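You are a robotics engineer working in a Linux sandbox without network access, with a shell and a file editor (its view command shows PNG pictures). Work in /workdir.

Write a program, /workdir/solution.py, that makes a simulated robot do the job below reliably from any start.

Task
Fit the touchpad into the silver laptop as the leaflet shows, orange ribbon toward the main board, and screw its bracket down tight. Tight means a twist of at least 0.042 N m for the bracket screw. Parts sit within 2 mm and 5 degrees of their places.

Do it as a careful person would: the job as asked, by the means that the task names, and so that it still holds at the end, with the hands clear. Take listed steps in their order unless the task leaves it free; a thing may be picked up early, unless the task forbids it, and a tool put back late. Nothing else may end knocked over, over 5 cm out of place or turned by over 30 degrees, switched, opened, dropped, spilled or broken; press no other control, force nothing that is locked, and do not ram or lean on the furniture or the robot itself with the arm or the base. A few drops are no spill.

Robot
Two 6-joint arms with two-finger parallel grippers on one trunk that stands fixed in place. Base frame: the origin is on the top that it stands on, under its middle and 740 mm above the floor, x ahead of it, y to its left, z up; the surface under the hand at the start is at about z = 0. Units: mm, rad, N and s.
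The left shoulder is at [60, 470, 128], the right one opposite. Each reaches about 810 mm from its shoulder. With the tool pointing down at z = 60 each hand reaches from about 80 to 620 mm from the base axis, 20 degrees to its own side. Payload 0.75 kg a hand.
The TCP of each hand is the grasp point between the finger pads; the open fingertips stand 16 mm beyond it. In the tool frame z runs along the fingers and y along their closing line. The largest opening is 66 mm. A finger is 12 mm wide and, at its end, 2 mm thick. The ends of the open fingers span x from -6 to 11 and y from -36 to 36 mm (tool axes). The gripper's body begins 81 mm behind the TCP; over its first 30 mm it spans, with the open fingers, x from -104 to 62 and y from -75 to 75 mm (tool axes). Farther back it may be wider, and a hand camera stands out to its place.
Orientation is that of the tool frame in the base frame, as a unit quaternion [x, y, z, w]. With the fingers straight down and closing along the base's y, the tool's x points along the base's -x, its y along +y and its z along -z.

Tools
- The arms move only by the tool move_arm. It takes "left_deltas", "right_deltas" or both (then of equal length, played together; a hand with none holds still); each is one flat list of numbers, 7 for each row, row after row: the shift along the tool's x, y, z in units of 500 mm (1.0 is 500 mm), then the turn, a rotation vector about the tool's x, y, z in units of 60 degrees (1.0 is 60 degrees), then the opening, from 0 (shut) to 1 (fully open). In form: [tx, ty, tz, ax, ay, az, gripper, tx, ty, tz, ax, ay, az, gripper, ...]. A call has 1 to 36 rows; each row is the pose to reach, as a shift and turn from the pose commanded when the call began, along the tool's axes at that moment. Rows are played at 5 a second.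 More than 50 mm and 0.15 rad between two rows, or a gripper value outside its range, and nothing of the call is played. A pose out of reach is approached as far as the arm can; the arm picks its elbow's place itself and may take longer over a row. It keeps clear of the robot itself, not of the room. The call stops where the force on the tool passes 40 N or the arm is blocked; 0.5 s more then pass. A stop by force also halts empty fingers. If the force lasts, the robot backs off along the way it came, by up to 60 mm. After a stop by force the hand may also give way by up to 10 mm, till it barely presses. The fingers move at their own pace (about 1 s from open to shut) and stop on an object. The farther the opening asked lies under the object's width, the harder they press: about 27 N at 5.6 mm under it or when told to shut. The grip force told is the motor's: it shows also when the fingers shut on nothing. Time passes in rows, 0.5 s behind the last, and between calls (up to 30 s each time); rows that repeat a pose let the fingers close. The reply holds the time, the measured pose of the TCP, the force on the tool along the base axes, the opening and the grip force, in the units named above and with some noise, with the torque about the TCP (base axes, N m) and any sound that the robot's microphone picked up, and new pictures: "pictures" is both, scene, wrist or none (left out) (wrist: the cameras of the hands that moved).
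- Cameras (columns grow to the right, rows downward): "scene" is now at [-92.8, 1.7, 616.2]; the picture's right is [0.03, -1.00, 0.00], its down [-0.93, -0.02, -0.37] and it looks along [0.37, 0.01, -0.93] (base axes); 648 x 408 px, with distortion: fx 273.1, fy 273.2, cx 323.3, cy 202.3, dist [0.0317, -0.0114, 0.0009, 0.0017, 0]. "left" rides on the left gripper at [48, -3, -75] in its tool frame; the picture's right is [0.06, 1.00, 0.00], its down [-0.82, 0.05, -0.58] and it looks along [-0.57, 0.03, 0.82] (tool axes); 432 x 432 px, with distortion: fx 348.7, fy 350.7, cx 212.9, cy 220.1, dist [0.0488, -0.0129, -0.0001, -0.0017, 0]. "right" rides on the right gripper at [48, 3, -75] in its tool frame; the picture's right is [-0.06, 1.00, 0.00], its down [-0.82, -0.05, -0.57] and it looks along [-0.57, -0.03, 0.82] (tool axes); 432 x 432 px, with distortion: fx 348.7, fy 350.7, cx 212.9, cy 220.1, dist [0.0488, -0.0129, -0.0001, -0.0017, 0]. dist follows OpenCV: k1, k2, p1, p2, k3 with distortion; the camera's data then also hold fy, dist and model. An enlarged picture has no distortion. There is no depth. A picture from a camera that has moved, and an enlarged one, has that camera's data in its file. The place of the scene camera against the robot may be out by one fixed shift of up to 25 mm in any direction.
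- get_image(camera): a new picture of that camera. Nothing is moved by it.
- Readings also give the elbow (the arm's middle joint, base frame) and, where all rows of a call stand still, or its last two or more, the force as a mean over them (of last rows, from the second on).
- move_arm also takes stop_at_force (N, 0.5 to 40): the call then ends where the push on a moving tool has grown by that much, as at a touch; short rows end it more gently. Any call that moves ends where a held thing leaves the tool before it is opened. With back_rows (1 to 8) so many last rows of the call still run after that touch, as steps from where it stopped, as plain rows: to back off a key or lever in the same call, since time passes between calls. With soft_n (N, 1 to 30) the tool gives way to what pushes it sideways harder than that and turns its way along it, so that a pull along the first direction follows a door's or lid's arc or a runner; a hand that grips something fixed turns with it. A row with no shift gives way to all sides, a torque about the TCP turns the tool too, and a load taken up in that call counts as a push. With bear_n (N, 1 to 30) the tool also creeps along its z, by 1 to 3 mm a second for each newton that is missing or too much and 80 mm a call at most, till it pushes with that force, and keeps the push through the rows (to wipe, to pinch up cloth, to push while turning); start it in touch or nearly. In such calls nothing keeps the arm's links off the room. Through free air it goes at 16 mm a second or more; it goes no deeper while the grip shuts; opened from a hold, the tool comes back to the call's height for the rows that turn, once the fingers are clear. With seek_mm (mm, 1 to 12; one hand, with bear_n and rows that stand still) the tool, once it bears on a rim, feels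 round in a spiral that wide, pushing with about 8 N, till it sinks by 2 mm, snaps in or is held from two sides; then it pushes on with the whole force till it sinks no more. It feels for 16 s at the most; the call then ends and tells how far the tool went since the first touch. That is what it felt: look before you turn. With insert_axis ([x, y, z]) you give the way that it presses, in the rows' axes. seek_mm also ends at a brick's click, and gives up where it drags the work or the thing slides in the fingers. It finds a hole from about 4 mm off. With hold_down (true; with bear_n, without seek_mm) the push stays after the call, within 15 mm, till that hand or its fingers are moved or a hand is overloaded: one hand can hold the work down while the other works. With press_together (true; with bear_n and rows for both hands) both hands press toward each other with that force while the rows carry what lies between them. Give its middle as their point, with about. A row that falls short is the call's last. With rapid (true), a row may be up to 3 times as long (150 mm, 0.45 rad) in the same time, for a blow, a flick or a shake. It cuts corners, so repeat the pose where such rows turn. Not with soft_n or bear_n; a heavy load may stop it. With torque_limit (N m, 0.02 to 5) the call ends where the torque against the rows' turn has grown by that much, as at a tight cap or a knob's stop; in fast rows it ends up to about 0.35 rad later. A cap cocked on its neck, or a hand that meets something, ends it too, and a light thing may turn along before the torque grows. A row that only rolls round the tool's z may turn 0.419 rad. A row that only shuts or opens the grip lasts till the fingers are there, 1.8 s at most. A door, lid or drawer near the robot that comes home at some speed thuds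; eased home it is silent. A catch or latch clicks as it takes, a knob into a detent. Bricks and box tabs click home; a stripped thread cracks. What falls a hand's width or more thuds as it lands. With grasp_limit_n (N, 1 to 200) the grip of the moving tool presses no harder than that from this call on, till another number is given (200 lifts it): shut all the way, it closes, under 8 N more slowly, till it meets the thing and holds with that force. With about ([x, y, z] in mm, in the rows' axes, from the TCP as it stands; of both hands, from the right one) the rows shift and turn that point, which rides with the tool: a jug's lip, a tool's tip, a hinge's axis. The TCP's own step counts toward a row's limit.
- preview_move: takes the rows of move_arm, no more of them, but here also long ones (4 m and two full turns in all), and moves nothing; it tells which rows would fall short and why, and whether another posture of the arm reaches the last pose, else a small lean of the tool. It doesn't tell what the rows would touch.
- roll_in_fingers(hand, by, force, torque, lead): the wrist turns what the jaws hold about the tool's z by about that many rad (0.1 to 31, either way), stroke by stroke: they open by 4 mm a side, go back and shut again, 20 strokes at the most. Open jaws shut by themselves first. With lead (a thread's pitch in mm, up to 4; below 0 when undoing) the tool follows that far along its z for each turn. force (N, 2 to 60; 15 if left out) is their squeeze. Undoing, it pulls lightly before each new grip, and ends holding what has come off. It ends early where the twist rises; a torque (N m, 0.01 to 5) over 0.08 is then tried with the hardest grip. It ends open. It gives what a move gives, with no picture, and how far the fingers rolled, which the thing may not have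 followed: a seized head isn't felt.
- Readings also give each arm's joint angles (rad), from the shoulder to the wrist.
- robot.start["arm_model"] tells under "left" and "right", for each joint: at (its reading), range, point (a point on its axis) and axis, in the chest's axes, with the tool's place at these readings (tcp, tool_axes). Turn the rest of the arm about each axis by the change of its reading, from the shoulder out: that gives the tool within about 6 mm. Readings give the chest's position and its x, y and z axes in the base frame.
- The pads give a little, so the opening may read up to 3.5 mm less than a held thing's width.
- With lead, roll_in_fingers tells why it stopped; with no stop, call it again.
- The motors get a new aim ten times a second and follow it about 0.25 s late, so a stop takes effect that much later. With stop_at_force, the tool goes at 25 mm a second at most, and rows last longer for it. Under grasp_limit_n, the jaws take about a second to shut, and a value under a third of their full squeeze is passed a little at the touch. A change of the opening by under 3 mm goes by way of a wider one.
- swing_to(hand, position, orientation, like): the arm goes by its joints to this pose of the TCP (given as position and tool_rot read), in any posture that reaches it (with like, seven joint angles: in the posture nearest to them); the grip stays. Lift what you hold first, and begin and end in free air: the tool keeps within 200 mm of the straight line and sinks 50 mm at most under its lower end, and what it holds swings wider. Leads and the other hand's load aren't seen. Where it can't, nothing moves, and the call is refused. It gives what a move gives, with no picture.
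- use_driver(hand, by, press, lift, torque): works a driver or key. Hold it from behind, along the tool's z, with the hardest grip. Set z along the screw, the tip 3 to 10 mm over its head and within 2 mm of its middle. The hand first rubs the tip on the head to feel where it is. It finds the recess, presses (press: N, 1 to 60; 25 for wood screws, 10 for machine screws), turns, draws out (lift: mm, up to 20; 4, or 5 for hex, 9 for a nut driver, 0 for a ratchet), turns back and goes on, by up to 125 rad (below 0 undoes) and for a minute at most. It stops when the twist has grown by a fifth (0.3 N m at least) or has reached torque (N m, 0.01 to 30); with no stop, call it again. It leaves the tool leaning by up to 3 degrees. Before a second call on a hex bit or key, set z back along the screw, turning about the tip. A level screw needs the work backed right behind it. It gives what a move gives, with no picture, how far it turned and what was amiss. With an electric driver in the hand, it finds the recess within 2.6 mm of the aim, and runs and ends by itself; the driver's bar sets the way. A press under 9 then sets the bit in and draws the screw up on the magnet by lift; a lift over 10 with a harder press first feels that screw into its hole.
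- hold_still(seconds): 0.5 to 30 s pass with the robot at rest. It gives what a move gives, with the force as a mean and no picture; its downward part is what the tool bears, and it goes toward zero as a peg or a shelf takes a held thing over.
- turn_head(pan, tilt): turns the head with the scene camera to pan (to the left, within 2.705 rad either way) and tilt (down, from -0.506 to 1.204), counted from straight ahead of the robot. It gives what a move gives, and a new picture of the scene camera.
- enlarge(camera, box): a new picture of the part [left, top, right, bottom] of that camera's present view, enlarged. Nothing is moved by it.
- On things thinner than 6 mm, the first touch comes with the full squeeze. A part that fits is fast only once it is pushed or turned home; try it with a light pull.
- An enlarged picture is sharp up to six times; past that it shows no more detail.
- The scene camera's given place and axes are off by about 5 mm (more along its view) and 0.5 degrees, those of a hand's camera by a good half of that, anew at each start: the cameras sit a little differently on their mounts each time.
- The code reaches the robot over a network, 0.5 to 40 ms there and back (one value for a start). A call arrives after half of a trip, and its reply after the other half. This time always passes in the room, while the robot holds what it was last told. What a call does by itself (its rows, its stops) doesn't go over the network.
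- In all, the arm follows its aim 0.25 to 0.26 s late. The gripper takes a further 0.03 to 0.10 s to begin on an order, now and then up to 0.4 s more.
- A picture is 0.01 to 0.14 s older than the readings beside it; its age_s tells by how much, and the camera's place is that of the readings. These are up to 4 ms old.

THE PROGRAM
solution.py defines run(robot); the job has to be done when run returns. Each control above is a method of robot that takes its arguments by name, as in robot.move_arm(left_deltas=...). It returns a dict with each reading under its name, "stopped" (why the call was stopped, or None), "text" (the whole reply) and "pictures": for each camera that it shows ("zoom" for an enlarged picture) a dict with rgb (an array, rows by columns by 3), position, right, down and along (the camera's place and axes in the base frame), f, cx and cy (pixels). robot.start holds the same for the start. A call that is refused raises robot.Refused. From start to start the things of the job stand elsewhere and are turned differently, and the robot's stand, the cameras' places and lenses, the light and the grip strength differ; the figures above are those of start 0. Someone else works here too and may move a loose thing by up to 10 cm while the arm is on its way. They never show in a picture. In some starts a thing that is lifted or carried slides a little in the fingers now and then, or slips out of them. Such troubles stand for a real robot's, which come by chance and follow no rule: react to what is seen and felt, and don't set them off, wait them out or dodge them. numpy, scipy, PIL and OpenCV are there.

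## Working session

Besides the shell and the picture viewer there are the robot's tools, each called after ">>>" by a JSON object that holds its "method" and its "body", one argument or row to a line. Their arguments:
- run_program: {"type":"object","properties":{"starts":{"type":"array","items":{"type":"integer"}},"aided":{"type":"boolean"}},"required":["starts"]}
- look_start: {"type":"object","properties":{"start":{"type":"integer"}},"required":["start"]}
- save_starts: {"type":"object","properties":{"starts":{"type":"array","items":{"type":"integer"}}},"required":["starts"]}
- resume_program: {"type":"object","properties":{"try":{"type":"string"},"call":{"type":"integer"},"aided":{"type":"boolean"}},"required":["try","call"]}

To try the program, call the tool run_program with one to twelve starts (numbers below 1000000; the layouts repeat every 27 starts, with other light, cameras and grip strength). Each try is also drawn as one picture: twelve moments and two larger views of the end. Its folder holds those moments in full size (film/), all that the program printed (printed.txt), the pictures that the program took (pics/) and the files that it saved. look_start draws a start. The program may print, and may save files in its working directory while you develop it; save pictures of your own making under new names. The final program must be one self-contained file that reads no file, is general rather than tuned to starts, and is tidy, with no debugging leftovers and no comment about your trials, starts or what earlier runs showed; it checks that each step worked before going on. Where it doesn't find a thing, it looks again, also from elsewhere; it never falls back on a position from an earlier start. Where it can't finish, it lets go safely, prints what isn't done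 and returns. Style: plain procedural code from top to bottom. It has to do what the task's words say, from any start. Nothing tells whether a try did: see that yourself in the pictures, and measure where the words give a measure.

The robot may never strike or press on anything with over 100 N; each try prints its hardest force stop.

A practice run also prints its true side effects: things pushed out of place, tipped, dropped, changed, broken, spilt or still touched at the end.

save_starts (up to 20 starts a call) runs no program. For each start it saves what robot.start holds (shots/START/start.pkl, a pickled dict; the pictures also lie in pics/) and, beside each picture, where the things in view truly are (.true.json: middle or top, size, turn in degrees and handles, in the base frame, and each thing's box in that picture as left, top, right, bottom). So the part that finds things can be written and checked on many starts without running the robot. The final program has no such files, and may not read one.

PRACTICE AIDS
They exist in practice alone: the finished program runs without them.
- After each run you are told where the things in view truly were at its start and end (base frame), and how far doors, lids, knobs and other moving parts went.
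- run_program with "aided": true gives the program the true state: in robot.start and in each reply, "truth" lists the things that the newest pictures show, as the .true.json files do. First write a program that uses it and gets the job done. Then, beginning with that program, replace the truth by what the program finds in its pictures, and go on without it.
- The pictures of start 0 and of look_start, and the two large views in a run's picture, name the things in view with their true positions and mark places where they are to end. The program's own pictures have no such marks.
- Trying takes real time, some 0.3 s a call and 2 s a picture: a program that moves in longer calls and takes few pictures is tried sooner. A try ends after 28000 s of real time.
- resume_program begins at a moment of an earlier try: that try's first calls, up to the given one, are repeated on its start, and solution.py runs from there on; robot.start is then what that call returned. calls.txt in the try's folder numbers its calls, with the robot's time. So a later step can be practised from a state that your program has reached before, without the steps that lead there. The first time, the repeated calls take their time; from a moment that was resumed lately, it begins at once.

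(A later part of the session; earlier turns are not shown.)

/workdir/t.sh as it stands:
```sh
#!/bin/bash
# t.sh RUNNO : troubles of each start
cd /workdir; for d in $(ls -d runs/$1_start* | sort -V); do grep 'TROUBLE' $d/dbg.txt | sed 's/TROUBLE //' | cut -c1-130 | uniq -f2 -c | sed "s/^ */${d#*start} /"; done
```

```bash
cd /workdir; cat src/d_motion.py
```

```text
# ---------------------------------------------------------------- moving an arm
#
# An arm is a dict. Its "angles" are the joint readings, and the true angles differ from them by "offset" and by
# a sag that grows with reach. Friction makes each joint stop short of its aim: "lag" holds the middle and the
# half width of that dead band, learnt from every move, so that the aim can be set just beyond the goal.

OPEN = 66.0
FINGERTIP = 15.0
ROLL_LIMIT = 3.0
JOINT_STIFFNESS = 3e5


def read_pose(reply, hand):
    return pose(reply[hand + "_position"], Rotation.from_quat(reply[hand + "_tool_rot"]).as_rotvec())


def camera_pose(picture):
    return pose(picture["position"], turn_of(np.c_[picture["right"], picture["down"], picture["along"]]))


def make_arm(robot, hand):
    start = robot.start
    arm = dict(robot=robot, hand=hand, chain=read_chain(start, hand), aim=read_pose(start, hand), opening=OPEN,
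               holds=None, lens=start["pictures"][hand], trim=np.zeros(6), offset=np.zeros(11),
               offset_spread=np.diag(np.square([0.02, 0.015, 0.015, 0.05, 0.03, 0.06, 0.01, 0.005, 20, 20, 3])),
               lag=np.array([[0, 2.5], [-5, 11], [0, 7], [8, 3], [0, 3], [0, 3]]) / 1000,
               lag_spread=np.tile(np.diag([0.005, 0.003]) ** 2, (6, 1, 1)))
    arm["mount"] = at(z=-FINGERTIP) @ inv(arm["aim"]) @ camera_pose(arm["lens"])
    take_readings(arm, start)
    return arm


def take_readings(arm, reply):
    hand = arm["hand"]
    angles = np.array(reply[hand + "_joint angles"])[JOINTS]
    T, jacobian = forward(arm["chain"], angles)
    weight = 1 / np.repeat([0.06, 0.0012], 3)
    rows = np.vstack([jacobian * weight[:, None], np.eye(6) / 0.0006])
    wanted = np.r_[gap(T, read_pose(reply, hand)) * weight, np.zeros(6)]
    arm.update(angles=angles + np.linalg.lstsq(rows, wanted, rcond=None)[0], reply=reply,
               width=reply[hand + "_gripper_width"], force=np.array(reply[hand + "_wrist_force"]))


def offset_basis(arm, angles):
    """How the true joint angles depend on the six joint offsets and the two sags."""
    levers = -forward(arm["chain"], angles)[1][2] / 450
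    return np.c_[np.eye(6), np.diag(levers)[:, 1:3]]


def tip_at(arm, angles):
    """The true pose of the point between the fingertips, on the tool's axis."""
    true = angles + offset_basis(arm, angles) @ arm["offset"][:8]
    return pose(arm["offset"][8:]) @ forward(arm["chain"], true)[0] @ at(z=FINGERTIP)


def tip(arm):
    return tip_at(arm, arm["angles"])


def jacobian_at(arm, point):
    """How a point that rides with the hand shifts and turns with each joint."""
    tool, jacobian = forward(arm["chain"], arm["angles"] + arm["offset"][:6])
    jacobian[:3] += np.cross(jacobian[3:].T, point - arm["offset"][8:] - tool[:3, 3]).T
    return jacobian


def angles_for(arm, T, near):
    tool = pose(-arm["offset"][8:]) @ T @ at(z=-FINGERTIP)
    true = backward(arm["chain"], tool, near + arm["offset"][:6])
    angles = true - offset_basis(arm, true - arm["offset"][:6]) @ arm["offset"][:8]
    angles[5] = np.clip(wrap(angles[5]), -ROLL_LIMIT, ROLL_LIMIT)
    return angles


def bearing(arm, T):
    """The direction from the shoulder to a pose: the yaw that the hand has there when its wrist is not rolled."""
    x, y = T[:2, 3] - arm["chain"]["points"][0, :2]
    return float(np.arctan2(y, x))


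def lose_aim(arm):
    """After a call that moved the aim by itself, takes the aim to be where the arm rests."""
    lag = 0 if "now the measured one" in arm["reply"]["text"] else arm["lag"][:, 0]
    arm["aim"] = forward(arm["chain"], arm["angles"] + lag)[0]
    arm["lag_spread"][:, 0, 0] += 0.008 ** 2


def learn_lag(arm, before, wanted):
    lag = backward(arm["chain"], arm["aim"], arm["angles"]) - arm["angles"]
    moved = arm["angles"] - before
    drift = 0.0004 + 0.01 * min(norm(moved[:5]), 0.6)
    for j, spread in enumerate(arm["lag_spread"]):
        spread += np.diag([drift, drift / 2]) ** 2
        sliding = abs(moved[j]) > 0.002
        row = np.array([1, np.sign(moved[j] if sliding else wanted[j] - before[j])])
        surprise = lag[j] - row @ arm["lag"][j]
        if sliding or surprise * row[1] > 0:
            gain = spread @ row / (row @ spread @ row + 0.003 ** 2)
            arm["lag"][j] += gain * surprise
            spread -= np.outer(gain, row @ spread)
    arm["trim"] = np.zeros(6)
    arm["lag"][:, 1] = np.clip(arm["lag"][:, 1], 0.001, [0.005, 0.02, 0.016, 0.005, 0.007, 0.005])


def rows_for(arm, aims):
    """A row for each aim (a pose of the tool as the motors read it)."""
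    rows, turn = [], np.zeros(3)
    for aim in aims:
        step = inv(arm["aim"]) @ aim
        short = turn_of(step)
        long = short - 2 * np.pi * short / (norm(short) + 1e-9)
        turn = long if norm(short) > 0.3 and norm(long - turn) < norm(short - turn) else short
        rows += [*(step[:3, 3] / 500), *(turn / (np.pi / 3)), np.clip(arm["opening"] / OPEN, 0, 1)]
    return {arm["hand"] + "_deltas": [float(v) for v in rows]}


def send(arm, aims, **options):
    """Plays the aims. Tells whether all were played in full."""
    reply = arm["robot"].move_arm(**rows_for(arm, aims), **options)
    take_readings(arm, reply)
    whole = not reply["stopped"] and "out of reach" not in reply["text"]
    arm["aim"] = aims[-1]
    if not whole:
        dbg('STOP', notes(reply), tip(arm)[:3, 3], arm['force'])  # DBG
        lose_aim(arm)
    thing = arm["holds"]
    if thing and ("left the tool" in reply["text"] or arm["width"] < thing["width"] / 2):
        thing["pose"] = level(tip(arm) @ thing["held"], 10)
        arm["holds"] = None
        raise Trouble(f"the {thing['name']} slipped out of the fingers")
    return whole


def reaches(arm, poses, room=6):
    """Tells whether the fingertips can go through the poses, with room toward the trunk and toward the shoulder."""
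    angles = angles_for(arm, poses[0], arm["angles"])
    aims = [arm["aim"] @ at(yaw=part * (angles[5] - arm["angles"][5])) for part in (0.25, 0.5, 0.75, 1)]
    for T in poses:
        for body, margin in (((0, 0), room), (arm["chain"]["points"][0, :2], 6)):
            inward = np.r_[body - T[:2, 3], 0]
            angles = angles_for(arm, pose(margin * inward / norm(inward)) @ T, angles)
            aims.append(forward(arm["chain"], angles)[0])
    return "would fall short" not in arm["robot"].preview_move(**rows_for(arm, aims))["text"]


def follow(arm, path, learn=True, **options):
    """Takes the joints through a list of angles, each aim set beyond its goal by the joint's lag."""
    before = arm["angles"]
    steps = np.diff([before, *path], axis=0)
    beyond = arm["lag"][:, 0] + arm["lag"][:, 1] * np.clip(steps * len(path) / 0.0008, -1, 1)
    whole = send(arm, [forward(arm["chain"], angles)[0] for angles in path + beyond], **options)
    if learn and whole:
        learn_lag(arm, before, path[-1])
    return whole


def line_of_poses(arm, start, goal, speed):
    """A pose for each row of a straight move at up to speed (mm/s). The wrist rolls the way that it has room."""
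    roll = angles_for(arm, goal, arm["angles"])[5] - angles_for(arm, start, arm["angles"])[5]
    way = gap(start, goal @ at(yaw=-roll))
    turn = max(norm(way[3:] + roll * T[:3, 2]) for T in (start, goal))
    count = int(np.ceil(1.5 * max(norm(way[:3]) / (speed * 0.2), turn / 0.12, 0.1)))
    parts = np.arange(1, count + 1) / count
    return [pose(start[:3, 3] + part * way[:3], turn_of(pose(turn=part * way[3:]) @ start)) @ at(yaw=part * roll)
            for part in parts ** 2 * (3 - 2 * parts)]


def move(arm, goal, speed=150.0, **options):
    """Takes the fingertips to a pose along a straight line. Tells whether nothing stopped them."""
    path = [arm["angles"]]
    for T in line_of_poses(arm, tip(arm), goal, speed):
        path.append(angles_for(arm, T, path[-1]))
    return all(follow(arm, piece, **options) for piece in np.array_split(path[1:], (len(path) + 34) // 36))


def relax(arm):
    """Sets each joint's aim to the middle of its dead band, where the arm neither presses nor creeps."""
    return follow(arm, [arm["angles"]], learn=False)


def settle(arm, goal, within, turn, point=(0, 0, 0), tries=25):
    """Nudges a point that rides with the fingertips to its goal, within limits along their axes. Tells if it did."""
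    for _ in range(tries):
        now = tip(arm)
        miss = gap(now @ pose(point), goal @ pose(point))
        if (np.abs(miss[:3] @ goal[:3, :3]) < within).all() and np.abs(miss[3:]).max() < turn:
            return relax(arm)
        jacobian = jacobian_at(arm, apply(now, point))
        step = np.linalg.solve(jacobian, miss)
        step[3:] *= np.abs(step[3:]) > 0.6 * turn
        step[:3] = np.linalg.solve(jacobian[:3, :3], miss[:3] - jacobian[:3, 3:] @ step[3:])
        if not follow(arm, [arm["angles"] + step * min(1, 0.04 / norm(step))]):
            break
    return False


def rise_of(jacobian, elbow):
    """The change of the joints that lifts a point by 1 mm.

    A nearly straight arm would hardly turn its shoulder for that, so it is made to, and the wrist makes up for it."""
    rise = inv(jacobian)[:, 2]
    if elbow < 1.1:
        rise -= (0.0035 + rise[1]) * np.r_[0, 1, np.linalg.solve(jacobian[:3, 2:5], -jacobian[:3, 1]), 0]
    return rise


def tap(arm, place, end, push, gain=0.4):
    """Lifts an end (a pose in the hand) and sets it down on a place, aiming push below it. Gives the miss.

    The same long way down each time leaves the joints with the same lag, so a trim can take up a share (gain) of
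    the miss: sideways by the wrist, and in height if the tap is aimed to end in the air."""
    jacobian = jacobian_at(arm, (tip(arm) @ end)[:3, 3])
    rise, height = rise_of(jacobian, arm["angles"][2]), gap(place, tip(arm) @ end)[2]
    goal = angles_for(arm, place @ inv(end), arm["angles"]) + arm["trim"]
    path = [arm["angles"] + max(1, z - height) * rise for z in (5, 11)]
    path += [goal + z * rise for z in (16, 17, *np.linspace(13, -push, 5))]
    need(follow(arm, path, learn=False), "the arm was stopped as it tapped")
    miss = gap(place, tip(arm) @ end)[:3]
    arm["trim"][3:5] -= gain * np.linalg.solve(jacobian[:2, 3:5], np.clip(miss[:2], -4, 4))
    if push < -3:
        arm["trim"] -= gain * (miss[2] + push) * rise
    dbg('tap', push, miss, arm['force'][2], tilt_of(tip(arm)) * 57.3)  # DBG
    return miss


def feel(arm, place, end):
    """Taps lower and lower, until a flat place has twice held the end back. Gives the height at which it does."""
    for gain in (0.8, 0.5, 0.5, 0.5):
        if abs(tap(arm, place, end, -4, gain)[2] - 4) < 1.5 - gain:
            break
    push, touches = 1.0, [np.inf]
    for _ in range(12):
        height = tap(arm, place, end, push)[2]
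        if height + push > 0.7:
            if min(abs(height - touch) for touch in touches) < 0.25:
                return place[2, 3] + height
            touches.append(height)
        push = 1.6 - height
    raise Trouble("the hand felt nothing firm under it")


def sink(arm, mouth, end, least, play, spread):
    """Taps in a spiral, up to spread wide, until the end sinks by least within play of a hole. Tells if it did."""
    for k, radius in enumerate(np.sqrt([0, 0, *np.arange(0, spread ** 2, 0.09 * spread)])):
        aside, trim = radius * at(yaw=2.4 * k)[:3, 0], arm["trim"].copy()
        miss = tap(arm, pose(aside) @ mouth, end, least + 1.2) + aside
        if norm(miss[:2]) < play and miss[2] < -least:
            arm["trim"] = trim
            return True
    return False


def grip(arm, opening):
    arm["opening"] = opening
    send(arm, [arm["aim"]] * 2)


def hold(arm, thing):
    thing["held"] = inv(tip(arm)) @ thing["pose"]
    thing["held"][1, 3] = 0
    thing["taken_at"] = tip(arm)
    arm["holds"] = thing


def end_in_hand(arm):
    """The lower end of the held screw or screwdriver. A slight lean is left out, so that the hand stays upright."""
    end = arm["holds"]["held"] @ at(z=-arm["holds"]["length"])
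    return end if tilt_of(end) > 0.2 else over(pose(end[:3, 3]))


def grab(arm, thing):
    grip(arm, 0)
    dbg('grab', thing['name'], arm['width'], gap(np.eye(4), inv(tip(arm)) @ over(thing["pose"])) * DEG)  # DBG
    if abs(arm["width"] - thing["width"]) > 1 + thing["width"] / 15:
        grip(arm, thing["width"] + 12)
        raise Trouble(f"the fingers did not get hold of the {thing['name']}")
    hold(arm, thing)


def release(arm, opening):
    thing, arm["holds"] = arm["holds"], None
    thing["pose"] = tip(arm) @ thing["held"]
    grip(arm, opening)


def press(arm, force):
    """Moves each joint's aim on by as much as the joint gives under a force (N) from below."""
    aim = backward(arm["chain"], arm["aim"], arm["angles"])
    load = -jacobian_at(arm, tip(arm)[:3, 3])[2] * force / JOINT_STIFFNESS
    send(arm, [forward(arm["chain"], aim + part * load)[0] for part in (0.4, 0.7, 1)])


def roll(arm, angle, step=0.41, **options):
    """Rolls the wrist to an angle, by step in each row."""
    turn = np.clip(angle - arm["angles"][5], -34 * step, 34 * step)
    send(arm, [arm["aim"] @ at(yaw=yaw) for yaw in np.linspace(0, turn, int(abs(turn) / step) + 2)[1:]], **options)


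def twist(arm, angle, point, place):
    """Rolls the wrist to an angle, and bends it so that a point beside its axis comes to a place and stays there."""
    aim, angles, aims = backward(arm["chain"], arm["aim"], arm["angles"]), arm["angles"].copy(), []
    wrist = jacobian_at(arm, apply(tip(arm), point))[:2, 3:5]
    for angles[5] in np.linspace(angles[5], angle, 37)[1:]:
        miss = (place[:3, 3] - apply(tip_at(arm, angles), point))[:2]
        step = np.linalg.solve(wrist, np.clip(miss, -0.6, 0.6))
        angles[3:5] += step
        aim[3:] = angles[3:] + arm["lag"][3:, 0] + arm["lag"][3:, 1] * np.clip(np.r_[step, 1] / 0.0005, -1, 1)
        aims.append(forward(arm["chain"], aim)[0])
    send(arm, aims)
```

```bash
cd /workdir; cat src/k_driver.py src/i_parts.py src/x_dbg.py src/x_exp.py src/0_doc.txt
```

```text
# ---------------------------------------------------------------- the screwdriver

SNUG = 0.04
TIGHT = 0.085
PRESS = 9.0
BIT = at(z=-DRIVER_LENGTH)
PALM = 92.5


def driver_grasps(arm, stand):
    """From above, with the fingers closing toward the shoulder: the way that the hand gives when its palm lands."""
    yaws = bearing(arm, stand["pose"]) - yaw_of(stand["pose"]) + np.array([1.6, -1.6, 2.4, 0])
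    return [over(at(), 0, 0, DRIVER_LENGTH - PALM, yaw) for yaw in yaws]


def sight_driver(job, radius):
    driver = job["driver"]
    view = look(job["right"], apply(driver["pose"], box(14, 14, -90, 4)))
    need(locate(driver, view, radius), "the screwdriver was not seen in its stand")


def take_driver(job):
    """Takes it with its cap against the palm, so that it neither slides nor swings when it is pressed."""
    arm, driver, stand = job["right"], job["driver"], job["stand"]
    arm["opening"] = 44
    grasp = reach_for(job, arm, stand, driver_grasps, PALM + 25)
    yaw = yaw_of(stand["pose"] @ grasp) + np.pi
    driver.update(pose=at(*stand["pose"][:3, 3], yaw) @ inv(BIT), outline=driver_outline)
    for radius, height in ((8, 42), (3, 8)):
        sight_driver(job, radius)
        goal = over(at(*driver["pose"][:3, 3], yaw), z=-PALM)
        move(arm, at(z=height) @ goal, 60)
    settle(arm, at(z=5) @ goal, (0.45, 0.45, 1.5), 0.008, (0, 0, -PALM), 12)
    for push in (0, 2, 4, 6):
        move(arm, at(z=-push) @ goal, 15, learn=False)
        dbg('palm', push, gap(goal, tip(arm)) * DEG, arm['force'])  # DBG
        if gap(goal, tip(arm))[2] + push > 1.5:
            break
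    grab(arm, driver)
    driver.update(held=over(at(z=-PALM)), outline=collar_outline)
    move(arm, at(z=TUBE_TOP + 20) @ goal, 40, learn=False)


def look_past_bit(arm):
    """Follows the screwdriver's small swing about its cap. Gives a view of the bit and of what lies under it."""
    driver = arm["holds"]
    view = look(arm, apply(tip(arm) @ driver["held"] @ BIT, box(12, 12, -16, 64)), fingers=True)
    seen = locate_in_hand(arm, view, slack=[0.01, 0.01, 0.01, 0.1, 0.1, 0.001])
    need(seen, "the screwdriver was not seen in the fingers")
    dbg('bit', (driver['held'] @ BIT)[:3, 3], driver['held'][:3, 3])  # DBG
    return view


def find_bit(job):
    """Measures where the bit is in the hand. It is shiny, and shows well only against the laptop's plain floor."""
    arm, driver = job["right"], job["driver"]
    for distance, turn in ((85, 2.0), (95, 0.7), (85, -0.7), (110, -2.0), (110, STROKE)):
        goal = over_post(job, (distance, 0), 30) @ at(yaw=turn - STROKE) @ inv(end_in_hand(arm))
        travel(job, arm, goal, goal[2, 3])
        view, fits = look_past_bit(arm), []
        for yaw in np.arange(6) * np.pi / 12:
            bit = make_thing("bit", bit_outline, 0, 0, 0, 0.12, [3, 3, 0.01, 0.02, 0.02, 0.15])
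            bit["pose"] = driver["pose"] @ BIT @ at(yaw=yaw)
            fits += [bit] * locate(bit, view, 6)
        bit = max(fits, key=lambda found: found["share"], default=None)
        if bit and bit["share"] > 0.88:
            x, y, _ = apply(inv(driver["pose"] @ BIT), bit["pose"][:3, 3])
            collar = BIT @ at(z=54)
            driver["held"] = driver["held"] @ collar @ pose(turn=(y / 54, -x / 54, 0)) @ inv(collar)
            dbg('FOUND BIT', bit['share'], (driver['held'] @ BIT)[:3, 3], driver['held'][:3, 3])  # DBG
            return
    raise Trouble("the screwdriver's bit was not seen")


def hover(arm, place):
    """The hand's pose with the bit over a place, just far enough aside for the camera to see past it."""
    return place @ at(3, 0, 13) @ inv(end_in_hand(arm))


def sight_under_bit(arm, thing, radius):
    """Brings the bit over a thing and locates that. Gives the view, or None."""
    for aside in ((0, 0), (4, 0), (2, 6), (2, -6)):
        move(arm, hover(arm, thing["pose"] @ at(*aside)), learn=False)
        view = look_past_bit(arm)
        hide(view, apply(arm["holds"]["pose"] @ BIT, round_body(BLADE + SHAFT)))
        if locate(thing, view, radius):
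            return view
    return None


def engage(arm, head, end):
    """Sets the bit into a screw's head and presses on it. Tells whether it stays there."""
    if not sink(arm, head, end, 0.4, 1.5, 0.7):
        return False
    press(arm, PRESS)
    miss = gap(head, tip(arm) @ end)
    dbg('pressed', miss[:3], arm['force'], tilt_of(tip(arm)) * 57.3)  # DBG
    return norm(miss[:2]) < 1.3 and miss[2] > -3.5


def drive_screw(job, post):
    """Runs a screw down in fast strokes until it is snug, then turns it slowly until it is tight."""
    arm, head, bracket = job["right"], job["head"], job["bracket"]
    if not arm["holds"]:
        take_driver(job)
    find_bit(job)
    head["pose"] = over_post(job, post, STARTED)
    travel(job, arm, hover(arm, head["pose"]), 0)
    floor = top = None
    for _ in range(18):
        view = sight_under_bit(arm, head, 7)
        expect(job, bracket, view)
        bracket["pose"][:2, 3] += gap(over_post(job, post, 0), head["pose"])[:2]
        end, snug = end_in_hand(arm), post in job["snug"]
        floor = floor or feel(arm, beside(job, level(head["pose"], bracket["z"]), 9), end)
        top = top or max(floor + SEATED - 0.3, feel(arm, beside(job, head["pose"], 2.4), end))
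        head["pose"] = along_sight(head["pose"], view, top)
        engaged = engage(arm, head["pose"], end)
        if engaged:
            roll(arm, STROKE, 0.1 if snug else 0.41, torque_limit=TIGHT if snug else SNUG)
        stopped = "torque" in (arm["reply"]["stopped"] or "")
        down = (tip(arm) @ end)[2, 3] < floor + 2
        dbg('STROKE', top - floor, gap(head['pose'], tip(arm) @ end)[:2], (tip(arm) @ end)[2, 3] - floor, arm['force'], tilt_of(tip(arm)) * 57.3, arm['angles'][5], stopped, arm['reply']['right_moment'][2], arm['width'], near('screw', head['pose']))  # DBG
        move(arm, at(z=18) @ tip(arm), 40, learn=False)
        roll(arm, -STROKE)
        top = max(floor + SEATED, top - PITCH * STROKE / np.pi) if engaged and not stopped else None
        if stopped and not down:
            floor = None
        elif stopped and snug:
            return
        elif stopped:
            job["snug"].add(post)
    raise Trouble("a screw does not get tight")


def put_driver_back(job):
    arm, driver, stand, socket = job["right"], job["driver"], job["stand"], job["socket"]
    if not arm["holds"]:
        return sight_driver(job, 12)
    lift = at(z=TUBE_TOP, yaw=bearing(arm, stand["pose"]) + 1.6)
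    for height, radius in ((45, 110), (0, 8)):
        goal = at(z=height) @ hover(arm, at(*stand["pose"][:3, 3]) @ lift)
        travel(job, arm, goal, goal[2, 3])
        expect(job, stand, locate(stand, look(arm), radius))
    socket["pose"] = at(*stand["pose"][:3, 3]) @ lift
    view = sight_under_bit(arm, socket, 4)
    expect(job, stand, view)
    end = end_in_hand(arm)
    mouth = along_sight(socket["pose"], view, feel(arm, beside(job, socket["pose"], 7), end))
    need(sink(arm, mouth, end, 2, 2.5, 1.5), "the screwdriver did not go into its stand")
    goal = at(z=-TUBE_TOP) @ mouth @ inv(driver["held"] @ BIT)
    for height in (28, 1):
        move(arm, at(z=height) @ goal, 20, learn=False)
        dbg('lower', height, gap(goal, tip(arm)) * DEG, arm['force'])  # DBG
        need(gap(goal, tip(arm))[2] < height + 5, "the screwdriver did not go into its stand")
    release(arm, 44)
    driver["outline"] = driver_outline
    move(arm, at(z=PALM + 25) @ goal, 60)
    sight_driver(job, 6)


# ---------------------------------------------------------------- the touchpad and the bracket


def part_grasps(arm, part):
    """Across the part: at its middle if possible, else toward its far end, with the hand leaning outward."""
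    return [over(at(), shift, 0, -part["depth"], 0, lean)
            for shift, lean in ((3.7, 0), (14, 0), (24, 0), (14, 0.2), (24, 0.2), (30, 0.35), (30, 0.5))]


def take_part(job, part):
    arm = job["left"]
    arm["opening"] = OPEN
    grasp = reach_for(job, arm, part, part_grasps, 80)
    for height, speed in ((22, 150), (0, 30)):
        move(arm, part["pose"] @ at(z=height) @ grasp, speed)
        need(locate(part, look(arm), 4), f"the {part['name']} was gone when the hand came down")
    settle(arm, part["pose"] @ grasp, (1.3, 1.3, 0.7), 0.02, tries=8)
    grab(arm, part)
    part["outline"] = part["later_outline"]
    move(arm, at(z=25) @ tip(arm), 60)


def check_part(job, part):
    """Looks at a part in the laptop. Tells whether it lies flat in its place."""
    arm, seat = job["left"], job["seat"]
    arm["opening"] = OPEN
    move(arm, over(seat["pose"], -30, 0, 50))
    view = look(arm)
    laptop = dict(seat, outline=part["around"])
    need(locate(part, view, 8, 0.1), f"the {part['name']} was not seen in the laptop")
    need(locate(laptop, view, 4, slack=[20, 20, 0.5, 0.003, 0.003, 0.02]), "the laptop was not seen")
    miss = gap(at(z=part["top"]), inv(laptop["pose"]) @ part["pose"])
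    dbg('PLACED', part['name'], miss * DEG, tr(part['name'], 'laptop'))  # DBG
    return norm(miss[:2]) < 1.5 and abs(miss[2]) < 2.0 and np.abs(miss[3:]).max() < 0.02


def fit_part(job, part):
    arm, seat = job["left"], job["seat"]
    if not arm["holds"]:
        take_part(job, part)
    for height in (18, 9):
        goal = seat["pose"] @ at(z=part["top"] + height) @ inv(part["held"])
        travel(job, arm, goal, 45 if apart(tip(arm), goal) > 15 else 0)
        view = look(arm)
        need(locate_in_hand(arm, view, 15), f"the {part['name']} was not seen in the fingers")
        hide(view, apply(part["pose"], part["body"]), 3)
        expect(job, seat, locate(seat, view, 4, slack=[20, 20, 0.3, 0.003, 0.003, 0.01]))
        seat["pose"] = level(seat["pose"], seat["z"])
    goal = seat["pose"] @ at(z=part["top"]) @ inv(part["held"])
    settle(arm, at(z=7) @ goal, (0.5, 0.5, 1.5), 0.012, part["held"][:3, 3])
    for height in (3, 0, -0.7):
        move(arm, at(z=height) @ goal, 10)
        dbg('lower', height, gap(goal, tip(arm)) * DEG, arm['force'])  # DBG
    release(arm, part["width"] + 9)
    move(arm, at(z=25) @ goal, 40)
    need(check_part(job, part), f"the {part['name']} does not lie flat in its place")
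    seat["outline"] = part["around"]


import pickle as _pk, time as _tm
TAG={'tag':None,'n':0,'t0':_tm.time(),'state':{},'arms':{}}
class Spy:
    def __init__(s,robot):
        s._r=robot; s.start=robot.start; s.Refused=robot.Refused; s._log('start',{},robot.start)
    def _log(s,name,kw,r):
        TAG['state'].update({k:v for k,v in r.items() if k not in('pictures','truth','text','arm_model')})
        if 'truth' in r: TAG['truth']=r['truth']
        d=dict(r); d['what']=('zoom '+kw['camera']) if name=='enlarge' else name; d['kw']=kw; d['tag']=TAG['tag']; d['state']=dict(TAG['state']); d['n']=TAG['n']; d.setdefault('pictures',{})
        d['arms']={h:{k:v for k,v in a.items() if k not in('robot','reply','lens','holds')} for h,a in TAG['arms'].items()}
        d['holds']={h:a['holds'] and a['holds']['name'] for h,a in TAG['arms'].items()}
        if TAG.get('job'): d['job']={k:{a:b for a,b in t.items() if a not in('outline','later_outline','around','information','body')} if isinstance(t,dict) else t for k,t in TAG['job'].items() if k not in('robot','left','right')}
        if name=='enlarge': d['pictures']={}
        if name=='start' and 'first' in TAG: d['first']=TAG['first']
        for k,t in (TAG.get('job') or {}).items():
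            if isinstance(t,dict) and isinstance(t.get('outline'),np.ndarray) and TAG.setdefault('outl',{}).get(k) is not t['outline']:
                TAG['outl'][k]=t['outline']; d.setdefault('outl',{})[k]=t['outline']
        d['real']=_tm.time()-TAG['t0']
        with open('log.pkl','ab') as f: _pk.dump(d,f)
    def __getattr__(s,name):
        def call(**kw):
            r=getattr(s._r,name)(**kw); TAG['n']+=1; s._log(name,kw,r); return r
        return call
def dbg(*a):
    with open('dbg.txt','a') as f: print('[%d %.0fs]'%(TAG['n'],TAG['state'].get('t',0)),*[np.round(x,2) if isinstance(x,(float,np.ndarray)) else x for x in a],file=f)
np.set_printoptions(suppress=True,linewidth=200)
DEG=np.array([1,1,1,57.3,57.3,57.3])
_make_arm=make_arm
def make_arm(robot,hand):
    a=_make_arm(robot,hand); TAG['arms'][hand]=a; return a

def shot(name,view,items,k=2):
    TAG['shots']=TAG.get('shots',0)+1
    with open('views.pkl','ab') as f: _pk.dump(dict(n=TAG['n'],name=name,view=dict(view,rgb=view['rgb'].round().astype('u1'),clear=np.packbits(view['clear']>0,1)),items=items),f)
def truth(name):
    return [t for t in TAG.get('truth',[]) if t['name']==name]
def near(name,T):
    L=[t for t in TAG.get('truth',[]) if t['name'].endswith(name)]
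    L=sorted(L,key=lambda t:np.hypot(*(np.array(t['centre'][:2])+TAG['job']['right']['offset'][8:10]-T[:2,3])))[:1]
    return ' '.join('%s y%d t%d'%([round(v) for v in t['centre']],t['yaw'],t['tilt']) for t in L)
import re
def notes(l):
    return [x for x in l.get('text','').split('\n') if not re.match(r'(t:|left_|right_|chest|head pan|left joints allow|right joints allow)',x) and x.strip()]
def tr(*names):
    return ' '.join('%s:%s y%d t%d'%(t['name'].split()[-1],[round(v) for v in t['centre']],t['yaw'],t['tilt']) for n in names for t in TAG.get('truth',[]) if t['name'].endswith(n))
"""Fits the touchpad into the laptop and screws its bracket down.

The left hand lays in the touchpad and then the bracket. The right hand sets the four screws with its fingers,
tightens them with the screwdriver and puts that back. Things are found by fitting their outlines to the edges
in the pictures, and heights are felt by tapping.
"""
```

```bash
cd /workdir; cat src/a_geom.py src/c_kin.py src/f_look.py src/g_find.py
```

```text
import cv2
import numpy as np
from scipy.spatial import ConvexHull
from scipy.spatial.transform import Rotation


class Trouble(Exception):
    """A step did not work; the text tells what was seen or felt."""


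def need(condition, trouble):
    if not condition:
        raise Trouble(trouble)


# ---------------------------------------------------------------- poses (4 x 4, mm and rad)


def pose(shift=(0, 0, 0), turn=(0, 0, 0)):
    T = np.eye(4)
    T[:3, :3] = cv2.Rodrigues(np.array(turn, float))[0]
    T[:3, 3] = shift
    return T


def at(x=0.0, y=0.0, z=0.0, yaw=0.0):
    return pose((x, y, z), (0, 0, yaw))


def inv(T):
    return np.linalg.inv(T)


def apply(T, points):
    return np.asarray(points, float) @ T[:3, :3].T + T[:3, 3]


def turn_of(T):
    return Rotation.from_matrix(T[:3, :3]).as_rotvec()


def yaw_of(T):
    return float(np.arctan2(T[1, 0], T[0, 0]))


def tilt_of(T):
    return float(np.arccos(min(1.0, abs(T[2, 2]))))


def wrap(angle, period=2 * np.pi):
    return (angle + period / 2) % period - period / 2


def norm(v):
    return float(np.linalg.norm(v))


def gap(A, B):
    """Shift and turn, along the outer frame's axes, that lead from pose A to pose B."""
    return np.r_[B[:3, 3] - A[:3, 3], turn_of(B[:3, :3] @ A[:3, :3].T)]


def over(T, x=0.0, y=0.0, z=0.0, yaw=0.0, lean=0.0):
    """The pose of a hand that points down at a place given in the frame T."""
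    return T @ at(x, y, z, yaw) @ pose(turn=(0, np.pi + lean, 0))


def level(T, z):
    return at(T[0, 3], T[1, 3], z, yaw_of(T))


def raised(T, height):
    return at(z=max(0, height - T[2, 3])) @ T


def along_sight(T, view, z):
    """The pose at height z that looks, from the view, to be at the same place as T."""
    ray = T[:3, 3] - view["pose"][:3, 3]
    return pose(ray * (z - T[2, 3]) / ray[2]) @ T


def apart(A, B):
    """The distance between two poses as seen from above."""
    return norm((B - A)[:2, 3])


# ---------------------------------------------------------------- the arms' kinematics

JOINTS = [0, 1, 3, 4, 5, 6]


def read_chain(start, hand):
    model = start["arm_model"][hand]
    chest = np.array(start["chest position"]).round()
    axes = np.array(model["axis"], float)[JOINTS]
    tool = pose(model["tcp"] + chest, turn_of(np.array(model["tool_axes"]).T))
    return dict(at=np.array(model["at"])[JOINTS], points=np.array(model["point"])[JOINTS] + chest,
                axes=axes / np.linalg.norm(axes, axis=1)[:, None], tool=tool, range=np.array(model["range"])[JOINTS])


def forward(chain, angles):
    """The tool's pose at these joint angles, and its Jacobian."""
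    T, axes, points = np.eye(4), [], []
    for axis, point, change in zip(chain["axes"], chain["points"], angles - chain["at"]):
        axes.append(T[:3, :3] @ axis)
        points.append(apply(T, point))
        joint = pose(turn=axis * change)
        joint[:3, 3] = point - joint[:3, :3] @ point
        T = T @ joint
    T = T @ chain["tool"]
    return T, np.vstack([np.cross(axes, T[:3, 3] - points).T, np.transpose(axes)])


def backward(chain, T, angles):
    for _ in range(40):
        now, jacobian = forward(chain, angles)
        step = np.linalg.lstsq(jacobian, gap(now, T), rcond=None)[0]
        angles = angles + step * min(1, 0.3 / (np.abs(step).max() + 1e-12))
        if np.abs(step).max() < 1e-5:
            break
    return angles


# ---------------------------------------------------------------- looking with a hand's camera

FREE = [30, 30, 30, 0.15, 0.15, 0.3]
LEVEL = [30, 30, 0.3, 0.004, 0.004, 0.3]
LYING = [30, 30, 5, 0.003, 0.003, 0.3]
UPRIGHT = [30, 30, 5, 0.015, 0.015, 0.001]


def zoom_box(lens, camera, points, margin=6.0):
    """The part of a camera's picture that holds the points, with the picture's proportions."""
    size = np.array(lens["rgb"].shape[1::-1], float)
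    if points is None:
        return [0, 0, int(size[0]), int(size[1])]
    pixels = project(dict(lens, pose=camera), points)[0]
    low, high = np.clip(pixels.min(0) - margin, 0, size), np.clip(pixels.max(0) + margin, 0, size)
    span = size * np.clip(((high - low) / size).max(), 1 / 6, 1)
    corner = np.clip((low + high - span) / 2, 0, size - span)
    return [int(round(v)) for v in (*corner, *(corner + span))]


def eye(arm):
    return tip(arm) @ arm["mount"]


def look(arm, points=None, fingers=False):
    """A view from the hand, enlarged round the points. The fingers are masked out unless they are asked for."""
    send(arm, [arm["aim"]])
    reply = arm["robot"].enlarge(camera=arm["hand"], box=zoom_box(arm["lens"], eye(arm), points))
    view = make_view(reply["pictures"]["zoom"], eye(arm))
    for side in () if fingers else (-1, 1):
        hide(view, apply(tip(arm), finger_body(arm["width"], side)), 1 + view["f"] / 250)
    return view


def find_fingers(arm):
    """Corrects the camera's place on the hand from where it sees the fingertips. Tells whether it saw them."""
    view, outline, here = look(arm, fingers=True), finger_outline(arm["width"]), tip(arm)
    T, score = max((search(view, outline, here @ at(z=z), 9, [0], 0.3) for z in range(-8, 9, 2)),
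                   key=lambda found: found[1])
    T, share, _ = fit([(view, outline)], T, [3, 3, 3, 0.005, 0.005, 0.005], 1.5, here)
    dbg('fingers', score, share, gap(np.eye(4), inv(here) @ T) * DEG); shot('fingers', view, [(outline, T)])  # DBG
    if share > 0.8:
        arm["mount"] = inv(T) @ view["pose"]
    return share > 0.8


def correct(arm, seen, known, information):
    """Corrects the arm's offsets so that a thing seen at one pose lies at its known one. Gives the hand's change."""
    before = tip(arm)
    slope = np.c_[jacobian_at(arm, seen[:3, 3]) @ offset_basis(arm, arm["angles"]), np.eye(6)[:, :3]]
    axes = np.kron(np.eye(2), seen[:3, :3])
    noise = axes @ inv(information) @ axes.T + np.diag(np.square([0.2, 0.2, 0.2, 0.002, 0.002, 0.002]))
    spread = arm["offset_spread"] + np.diag(np.square([0.0005] * 8 + [0.1] * 3))
    gain = spread @ slope.T @ inv(slope @ spread @ slope.T + noise)
    arm["offset"] = arm["offset"] + gain @ gap(seen, known)
    arm["offset_spread"] = spread - gain @ slope @ spread
    return tip(arm) @ inv(before)


def outline_in(view, thing, T):
    """A thing's outline; that of a round thing depends on where it is seen from."""
    outline = thing["outline"]
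    return outline(apply(inv(T), view["pose"][:3, 3])) if callable(outline) else outline


def yaws_within(turn, step):
    return np.linspace(-turn, turn, 2 * round(turn / step) + 1)


def locate(thing, view, radius=0.0, turn=0.0, slack=None, heights=(0,)):
    """Finds a thing in a view, within a radius and turn of its pose. Keeps the new pose and tells if it is there."""
    T, score = thing["pose"], 1.0
    if radius:
        yaws, cell = yaws_within(min(turn, thing["turn"]), 0.07), thing["cell"] * np.interp(radius, (8, 60), (1, 2))
        T, score = max((search(view, outline_in(view, thing, T), at(z=z) @ T, radius, yaws, cell) for z in heights),
                       key=lambda found: found[1])
    prior = T
    for reach in (5, 2):
        sights = [(view, outline_in(view, thing, T))]
        T, share, information = fit(sights, T, slack or thing["slack"], reach * thing["cell"], prior)
    dbg('locate', thing['name'], score, share, gap(thing['pose'], T) * DEG, '@', T[:3, 3]); shot(thing['name'], view, [(sights[0][1], T)])  # DBG
    if share < 0.6 or (radius > 10 and score < 0.12):
        return False
    thing.update(pose=T, share=share, information=information)
    return True


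def locate_in_hand(arm, view, radius=0.0, slack=None):
    """Measures anew how the held thing lies in the fingers. Tells whether it was seen."""
    thing = arm["holds"]
    thing["pose"] = tip(arm) @ thing["held"]
    seen = locate(thing, view, slack=slack) or (radius and locate(thing, view, radius, slack=slack))
    thing["held"] = inv(tip(arm)) @ thing["pose"]
    return seen


def sight(arm, thing, view, radius, turn=0.0):
    """Corrects the arm's offsets by a view of a thing whose pose is known. Tells whether the thing was seen."""
    seen = dict(thing)
    if not locate(seen, view, radius, turn):
        return False
    for _ in range(2):
        seen["pose"] = correct(arm, seen["pose"], thing["pose"], seen["information"]) @ seen["pose"]
    dbg('   after', arm['offset'][:8] * 57.3, arm['offset'][8:])  # DBG
    return True


# ---------------------------------------------------------------- finding things on the table


def make_thing(name, outline, z, side, turn=np.pi, cell=1.0, slack=FREE):
    """A thing whose origin stands z above the table and that looks the same after twice the turn.

    Until it is found, its pose only tells on which side of the table the search begins."""
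    return dict(name=name, outline=outline, z=z, pose=at(170, 300 * side, z), turn=turn, cell=cell, slack=slack)


def scene_view(robot, head, points):
    picture = robot.enlarge(camera="scene", box=zoom_box(head, camera_pose(head), points))["pictures"]["zoom"]
    return make_view(picture, camera_pose(picture))


def survey(robot, thing):
    """Searches the table tile by tile with the head's camera. Tells whether the thing was found."""
    tiles = [at(x, y, thing["z"]) for x in (90, 310) for y in (-480, -240, 0, 240, 480)]
    tiles.sort(key=lambda tile: apart(tile, thing["pose"]))
    for pan in (0, 0.5, -0.5):
        head = robot.turn_head(pan=pan, tilt=1.2)["pictures"]["scene"]
        for tile in tiles:
            view = scene_view(robot, head, apply(tile, box(190, 190, 0, 0)))
            T, score = search(view, outline_in(view, thing, tile), tile, 130, yaws_within(thing["turn"], 0.09), 2.0)
            dbg('tile', thing['name'], tile[:2, 3], score, T[:2, 3], yaw_of(T) * 57.3); shot('tile ' + thing['name'], view, [(outline_in(view, thing, T), T)])  # DBG
            if score < 0.25:
                continue
            if thing["turn"] < np.pi and np.sin(yaw_of(T)) > 0:
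                T = T @ at(yaw=np.pi)
            view = scene_view(robot, head, apply(T, 1.2 * outline_in(view, thing, T)[:, :3]))
            found = dict(thing, pose=T)
            if any(locate(found, view, 12, 0.1, [60, 60, 40, tilt, tilt, 0.3]) for tilt in (0.01, thing["slack"][3])):
                thing["pose"] = level(found["pose"], thing["z"])
                return True
    return False
```

```bash
cd /workdir; ./t.sh 061; for d in $(ls -d runs/061_start* | sort -V); do echo "== ${d#*start}"; grep "pressed\|rolled\|TROUBLE\|STARTED\| sunk" $d/dbg.txt | sed 's/^\[[0-9]* [0-9]*s\]//' | cut -c1-110 | head -24; done | head -150
```

```text
4 1 [311 349s] set_screw the right arm was stopped on its way
11 1 [239 260s] set_screw the screw's thread did not catch
12 1 [283 312s] set_screw the screw sits askew in the fingers
12 2 [287 315s] set_screw the right arm was stopped on its way
12 1 [295 322s] set_screw the screw slipped out of the fingers
12 1 [393 416s] set_screw the hand's camera did not see what it expected at the bracket
17 5 [155 113s] set_screw the screw rack lies where the arm can't take it
23 1 [277 290s] set_screw the screw's thread did not catch
26 1 [59 46s] fit_part the touchpad slipped out of the fingers
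26 2 [122 96s] fit_part the bracket slipped out of the fingers
26 4 [308 279s] set_screw the screw's thread did not catch
28 1 [240 261s] set_screw the screw's thread did not catch
29 1 [298 336s] set_screw the screw's thread did not catch
29 1 [306 343s] set_screw the screw slipped out of the fingers
29 3 [347 401s] set_screw the hand's camera did not see what it expected at the bracket
== 4
 sunk [-0.22 -0.05 -1.84] [125, 88, 17] y95 t0
 pressed -0.09 0.09 1.87 [125, 88, 17] y94 t0
 rolled [ 0.8   0.26 -2.88] 5.7 [125, 88, 17] y-169 t0
 STARTED [-0.02  0.99] [125, 88, 17] y-169 t0
 sunk [-0.59 -0.93 -1.94] [153, -29, 17] y94 t0
 pressed -1.07 -0.02 2.14 [153, -29, 17] y94 t0
 rolled [ 1.48 -0.19 -3.46] 5.7 [153, -29, 17] y-162 t0
 STARTED [-0.14  0.57] [153, -29, 17] y-162 t0
 sunk [-0.19 -0.02 -1.97] [153, 87, 17] y102 t0
 pressed -0.04 0.12 2.08 [153, 87, 17] y102 t0
 rolled [ 0.84 -0.75 -2.82] 5.7 [153, 86, 17] y-160 t0
 STARTED [-0.27  0.89] [153, 86, 17] y-160 t0
 TROUBLE set_screw the right arm was stopped on its way
 sunk [-0.31  0.06 -2.01] [125, -30, 17] y108 t0
 pressed -0.05 0.32 2.21 [125, -30, 17] y109 t0
 rolled [ 0.66  0.48 -3.04] 5.7 [125, -30, 17] y-155 t0
 STARTED [0.05 0.39] [125, -30, 17] y-155 t0
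== 11
 sunk [-0.12 -0.36 -1.8 ] [125, 88, 17] y79 t0
 pressed -0.27 -0.01 1.91 [125, 88, 17] y81 t0
 rolled [ 0.79 -0.01 -3.22] 5.8 [125, 88, 17] y-173 t0
 STARTED [0.42 0.79] [125, 88, 17] y-174 t0
 sunk [ 0.1   0.32 -2.  ] [153, -28, 17] y76 t0
 pressed 0.36 0.08 2.23 [153, -28, 17] y78 t0
 rolled [ 0.85  0.57 -3.58] 5.8 [153, -28, 17] y-178 t0
 TROUBLE set_screw the screw's thread did not catch
 sunk [-0.09 -0.51 -2.1 ] [153, -30, 17] y80 t0
 pressed -0.48 -0.2 2.19 [153, -30, 17] y80 t0
 rolled [ 1.91  0.1  -2.21] 5.8 [153, -30, 17] y-178 t0
 STARTED [-0.31 -0.25] [153, -30, 17] y-179 t0
 sunk [-0.12  0.1  -1.14] [152, 87, 18] y82 t1
 pressed -0.1 -0.02 2.09 [152, 86, 17] y82 t0
 rolled [ 0.06  0.33 -2.9 ] 5.8 [152, 86, 17] y-175 t0
 STARTED [-0.49  0.26] [152, 86, 17] y-176 t0
 sunk [-0.35 -0.02 -2.11] [125, -30, 17] y87 t0
 pressed -0.14 0.39 2.2 [125, -30, 17] y90 t0
 rolled [ 0.27  0.16 -3.58] 5.8 [125, -30, 17] y-170 t0
 STARTED [-0.09 -0.24] [125, -30, 17] y-170 t0
== 12
 sunk [-0.55  0.42 -1.98] [125, 88, 17] y57 t0
 pressed 0.14 0.7 2.01 [125, 88, 17] y57 t0
 rolled [ 0.32  0.83 -3.22] 5.8 [125, 88, 17] y151 t0
 STARTED [-0.64  0.82] [125, 88, 17] y148 t0
 sunk [-0.77 -0.08 -1.97] [153, -28, 17] y52 t0
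 pressed -0.5 0.55 2.12 [153, -28, 17] y51 t0
 rolled [ 0.95  0.34 -3.4 ] 5.8 [153, -28, 17] y143 t0
 STARTED [0.13 0.48] [153, -28, 17] y141 t0
 sunk [-0.43 -2.17 -1.68] [153, 85, 17] y47 t0
 pressed -1.81 -0.76 1.9 [153, 85, 17] y46 t0
 TROUBLE set_screw the screw sits askew in the fingers
 TROUBLE set_screw the right arm was stopped on its way
 TROUBLE set_screw the right arm was stopped on its way
 TROUBLE set_screw the screw slipped out of the fingers
 TROUBLE set_screw the hand's camera did not see what it expected at the bracket
== 17
 TROUBLE set_screw the screw rack lies where the arm can't take it
 TROUBLE set_screw the screw rack lies where the arm can't take it
 TROUBLE set_screw the screw rack lies where the arm can't take it
 TROUBLE set_screw the screw rack lies where the arm can't take it
 TROUBLE set_screw the screw rack lies where the arm can't take it
== 23
 sunk [-0.64 -0.13 -2.09] [125, 88, 17] y76 t0
 pressed -0.35 0.43 2.2 [125, 88, 17] y77 t0
 rolled [ 0.36 -0.01 -3.03] 5.5 [125, 88, 17] y-180 t0
 STARTED [-0.25  0.2 ] [125, 88, 17] y-179 t0
 sunk [-0.14  0.1  -1.61] [153, -28, 17] y72 t1
 pressed 0.03 0.19 2.1 [153, -28, 17] y74 t0
 rolled [ 0.29  0.42 -3.48] 5.5 [153, -28, 17] y176 t0
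 TROUBLE set_screw the screw's thread did not catch
 sunk [-0.1   0.07 -0.79] [153, -27, 18] y77 t1
 pressed -0.06 -0.18 2.1 [153, -28, 17] y77 t0
 rolled [ 1.46 -0.01 -2.2 ] 5.5 [153, -28, 17] y172 t0
 STARTED [-0.42 -0.28] [153, -28, 17] y171 t0
 sunk [-0.16 -0.5  -1.87] [153, 88, 17] y77 t0
 pressed -0.41 -0.17 2.0 [153, 88, 17] y79 t0
 rolled [ 0.84 -0.21 -3.44] 5.5 [153, 88, 17] y176 t0
 STARTED [-0.62  0.29] [153, 88, 17] y175 t0
 sunk [-0.44 -0.43 -2.12] [125, -28, 17] y81 t0
 pressed -0.5 0.11 2.23 [125, -28, 17] y81 t0
 rolled [ 0.54 -0.05 -3.23] 5.5 [125, -28, 17] y178 t0
 STARTED [-0.23 -0.44] [125, -28, 17] y177 t0
== 25
 sunk [-0.04 -0.54 -1.95] [125, 88, 17] y83 t0
 pressed -0.39 -0.16 2.05 [125, 88, 17] y85 t0
 rolled [ 0.81 -0.04 -3.53] 5.7 [125, 88, 17] y-171 t0
 STARTED [0.29 0.05] [125, 88, 17] y-172 t0
 sunk [-0.07 -0.59 -1.99] [153, -28, 17] y81 t0
 pressed -0.52 -0.21 2.12 [153, -28, 17] y81 t0
 rolled [ 1.05  0.   -3.12] 5.7 [153, -28, 17] y179 t0
 STARTED [ 0.03 -0.32] [153, -28, 17] y180 t0
 sunk [ 0.23 -0.45 -1.9 ] [153, 88, 17] y88 t0
 pressed -0.32 -0.44 1.98 [153, 88, 17] y88 t0
 rolled [ 1.18  0.18 -3.26] 5.7 [153, 88, 17] y-175 t0
 STARTED [-0.05  0.01] [153, 88, 17] y-175 t0
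 sunk [ 0.27 -0.33 -2.03] [125, -28, 17] y95 t0
 pressed -0.12 -0.37 2.13 [125, -28, 17] y95 t0
 rolled [ 0.67 -0.03 -2.9 ] 5.7 [125, -28, 17] y-170 t0
 STARTED [ 0.29 -0.44] [125, -28, 17] y-171 t0
== 26
 TROUBLE fit_part the touchpad slipped out of the fingers
 TROUBLE fit_part the bracket slipped out of the fingers
 TROUBLE fit_part the bracket slipped out of the fingers
 sunk [ 0.2   0.35 -2.22] [125, 88, 17] y80 t0
 pressed 0.48 -0.11 2.31 [125, 88, 17] y82 t0
 rolled [-0.24  0.22 -3.24] 5.6 [125, 88, 17] y-174 t0
 TROUBLE set_screw the screw's thread did not catch
 sunk [-0.51 -0.34 -2.17] [125, 87, 17] y88 t0
 pressed -0.54 0.29 2.2 [125, 87, 17] y88 t0
 rolled [ 1.53 -0.42 -2.49] 5.6 [125, 87, 17] y-171 t0
 STARTED [-0.3  -0.15] [125, 87, 17] y-171 t0
 sunk [ 0.13 -0.34 -1.92] [153, -29, 17] y69 t0
 pressed -0.13 -0.27 2.1 [153, -29, 17] y71 t0
 rolled [ 0.88  0.14 -3.24] 5.6 [153, -29, 17] y-180 t0
 STARTED [ 0.06 -0.06] [153, -29, 17] y-179 t0
 sunk [-0.18  0.06 -2.11] [153, 87, 17] y72 t0
 pressed -0.0 0.12 2.25 [153, 87, 17] y72 t0
 rolled [ 0.61  0.21 -3.72] 5.6 [153, 87, 17] y178 t0
 TROUBLE set_screw the screw's thread did not catch
 sunk [-0.72 -0.61 -2.1 ] [153, 87, 17] y79 t0
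 pressed -0.95 0.29 2.04 [153, 87, 17] y79 t0
 rolled [ 2.68 -0.33 -2.24] 5.6 [153, 87, 17] y-174 t0
 STARTED [-0.71 -0.19] [153, 87, 17] y-176 t0
 sunk [-0.51 -0.35 -2.01] [125, -29, 17] y80 t0
== 27
 sunk [-0.45 -0.45 -2.09] [125, 88, 17] y67 t0
 pressed -0.56 0.13 2.11 [125, 88, 17] y67 t0
 rolled [ 0.7  -0.4  -3.51] 5.7 [125, 88, 17] y172 t0
 STARTED [-0.37 -0.06] [125, 88, 17] y172 t0
 sunk [-0.12 -0.73 -1.99] [153, -28, 17] y63 t0
 pressed -0.53 -0.23 2.31 [153, -28, 17] y65 t0
 rolled [ 0.85 -0.31 -3.61] 5.7 [153, -28, 17] y173 t0
 STARTED [-0.21 -0.18] [153, -28, 17] y173 t0
 sunk [-0.08  0.15 -2.07] [153, 88, 17] y65 t0
 pressed 0.15 0.06 2.16 [153, 88, 17] y67 t0
 rolled [ 0.47 -0.01 -2.76] 5.7 [153, 88, 17] y174 t0
 STARTED [-0.64  0.17] [153, 88, 17] y174 t0
 sunk [ 0.01 -0.38 -2.14] [125, -28, 17] y66 t0
 pressed -0.28 -0.29 2.24 [125, -28, 17] y68 t0
 rolled [ 0.56 -0.09 -3.38] 5.7 [125, -28, 17] y174 t0
 STARTED [-0.04  0.07] [125, -28, 17] y175 t0
== 28
 sunk [ 0.25  0.35 -1.87] [125, 88, 17] y78 t0
 pressed 0.44 -0.16 1.9 [125, 88, 17] y79 t0
 rolled [ 1.17  0.46 -3.12] 5.7 [125, 88, 17] y-177 t0
 STARTED [-0.02  0.89] [125, 88, 17] y-177 t0
 sunk [ 0.26  0.48 -1.41] [153, -28, 18] y74 t1
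 pressed 0.33 -0.01 2.25 [153, -28, 17] y76 t0
 rolled [ 0.47  0.49 -3.56] 5.7 [153, -28, 17] y174 t0
 TROUBLE set_screw the screw's thread did not catch
```

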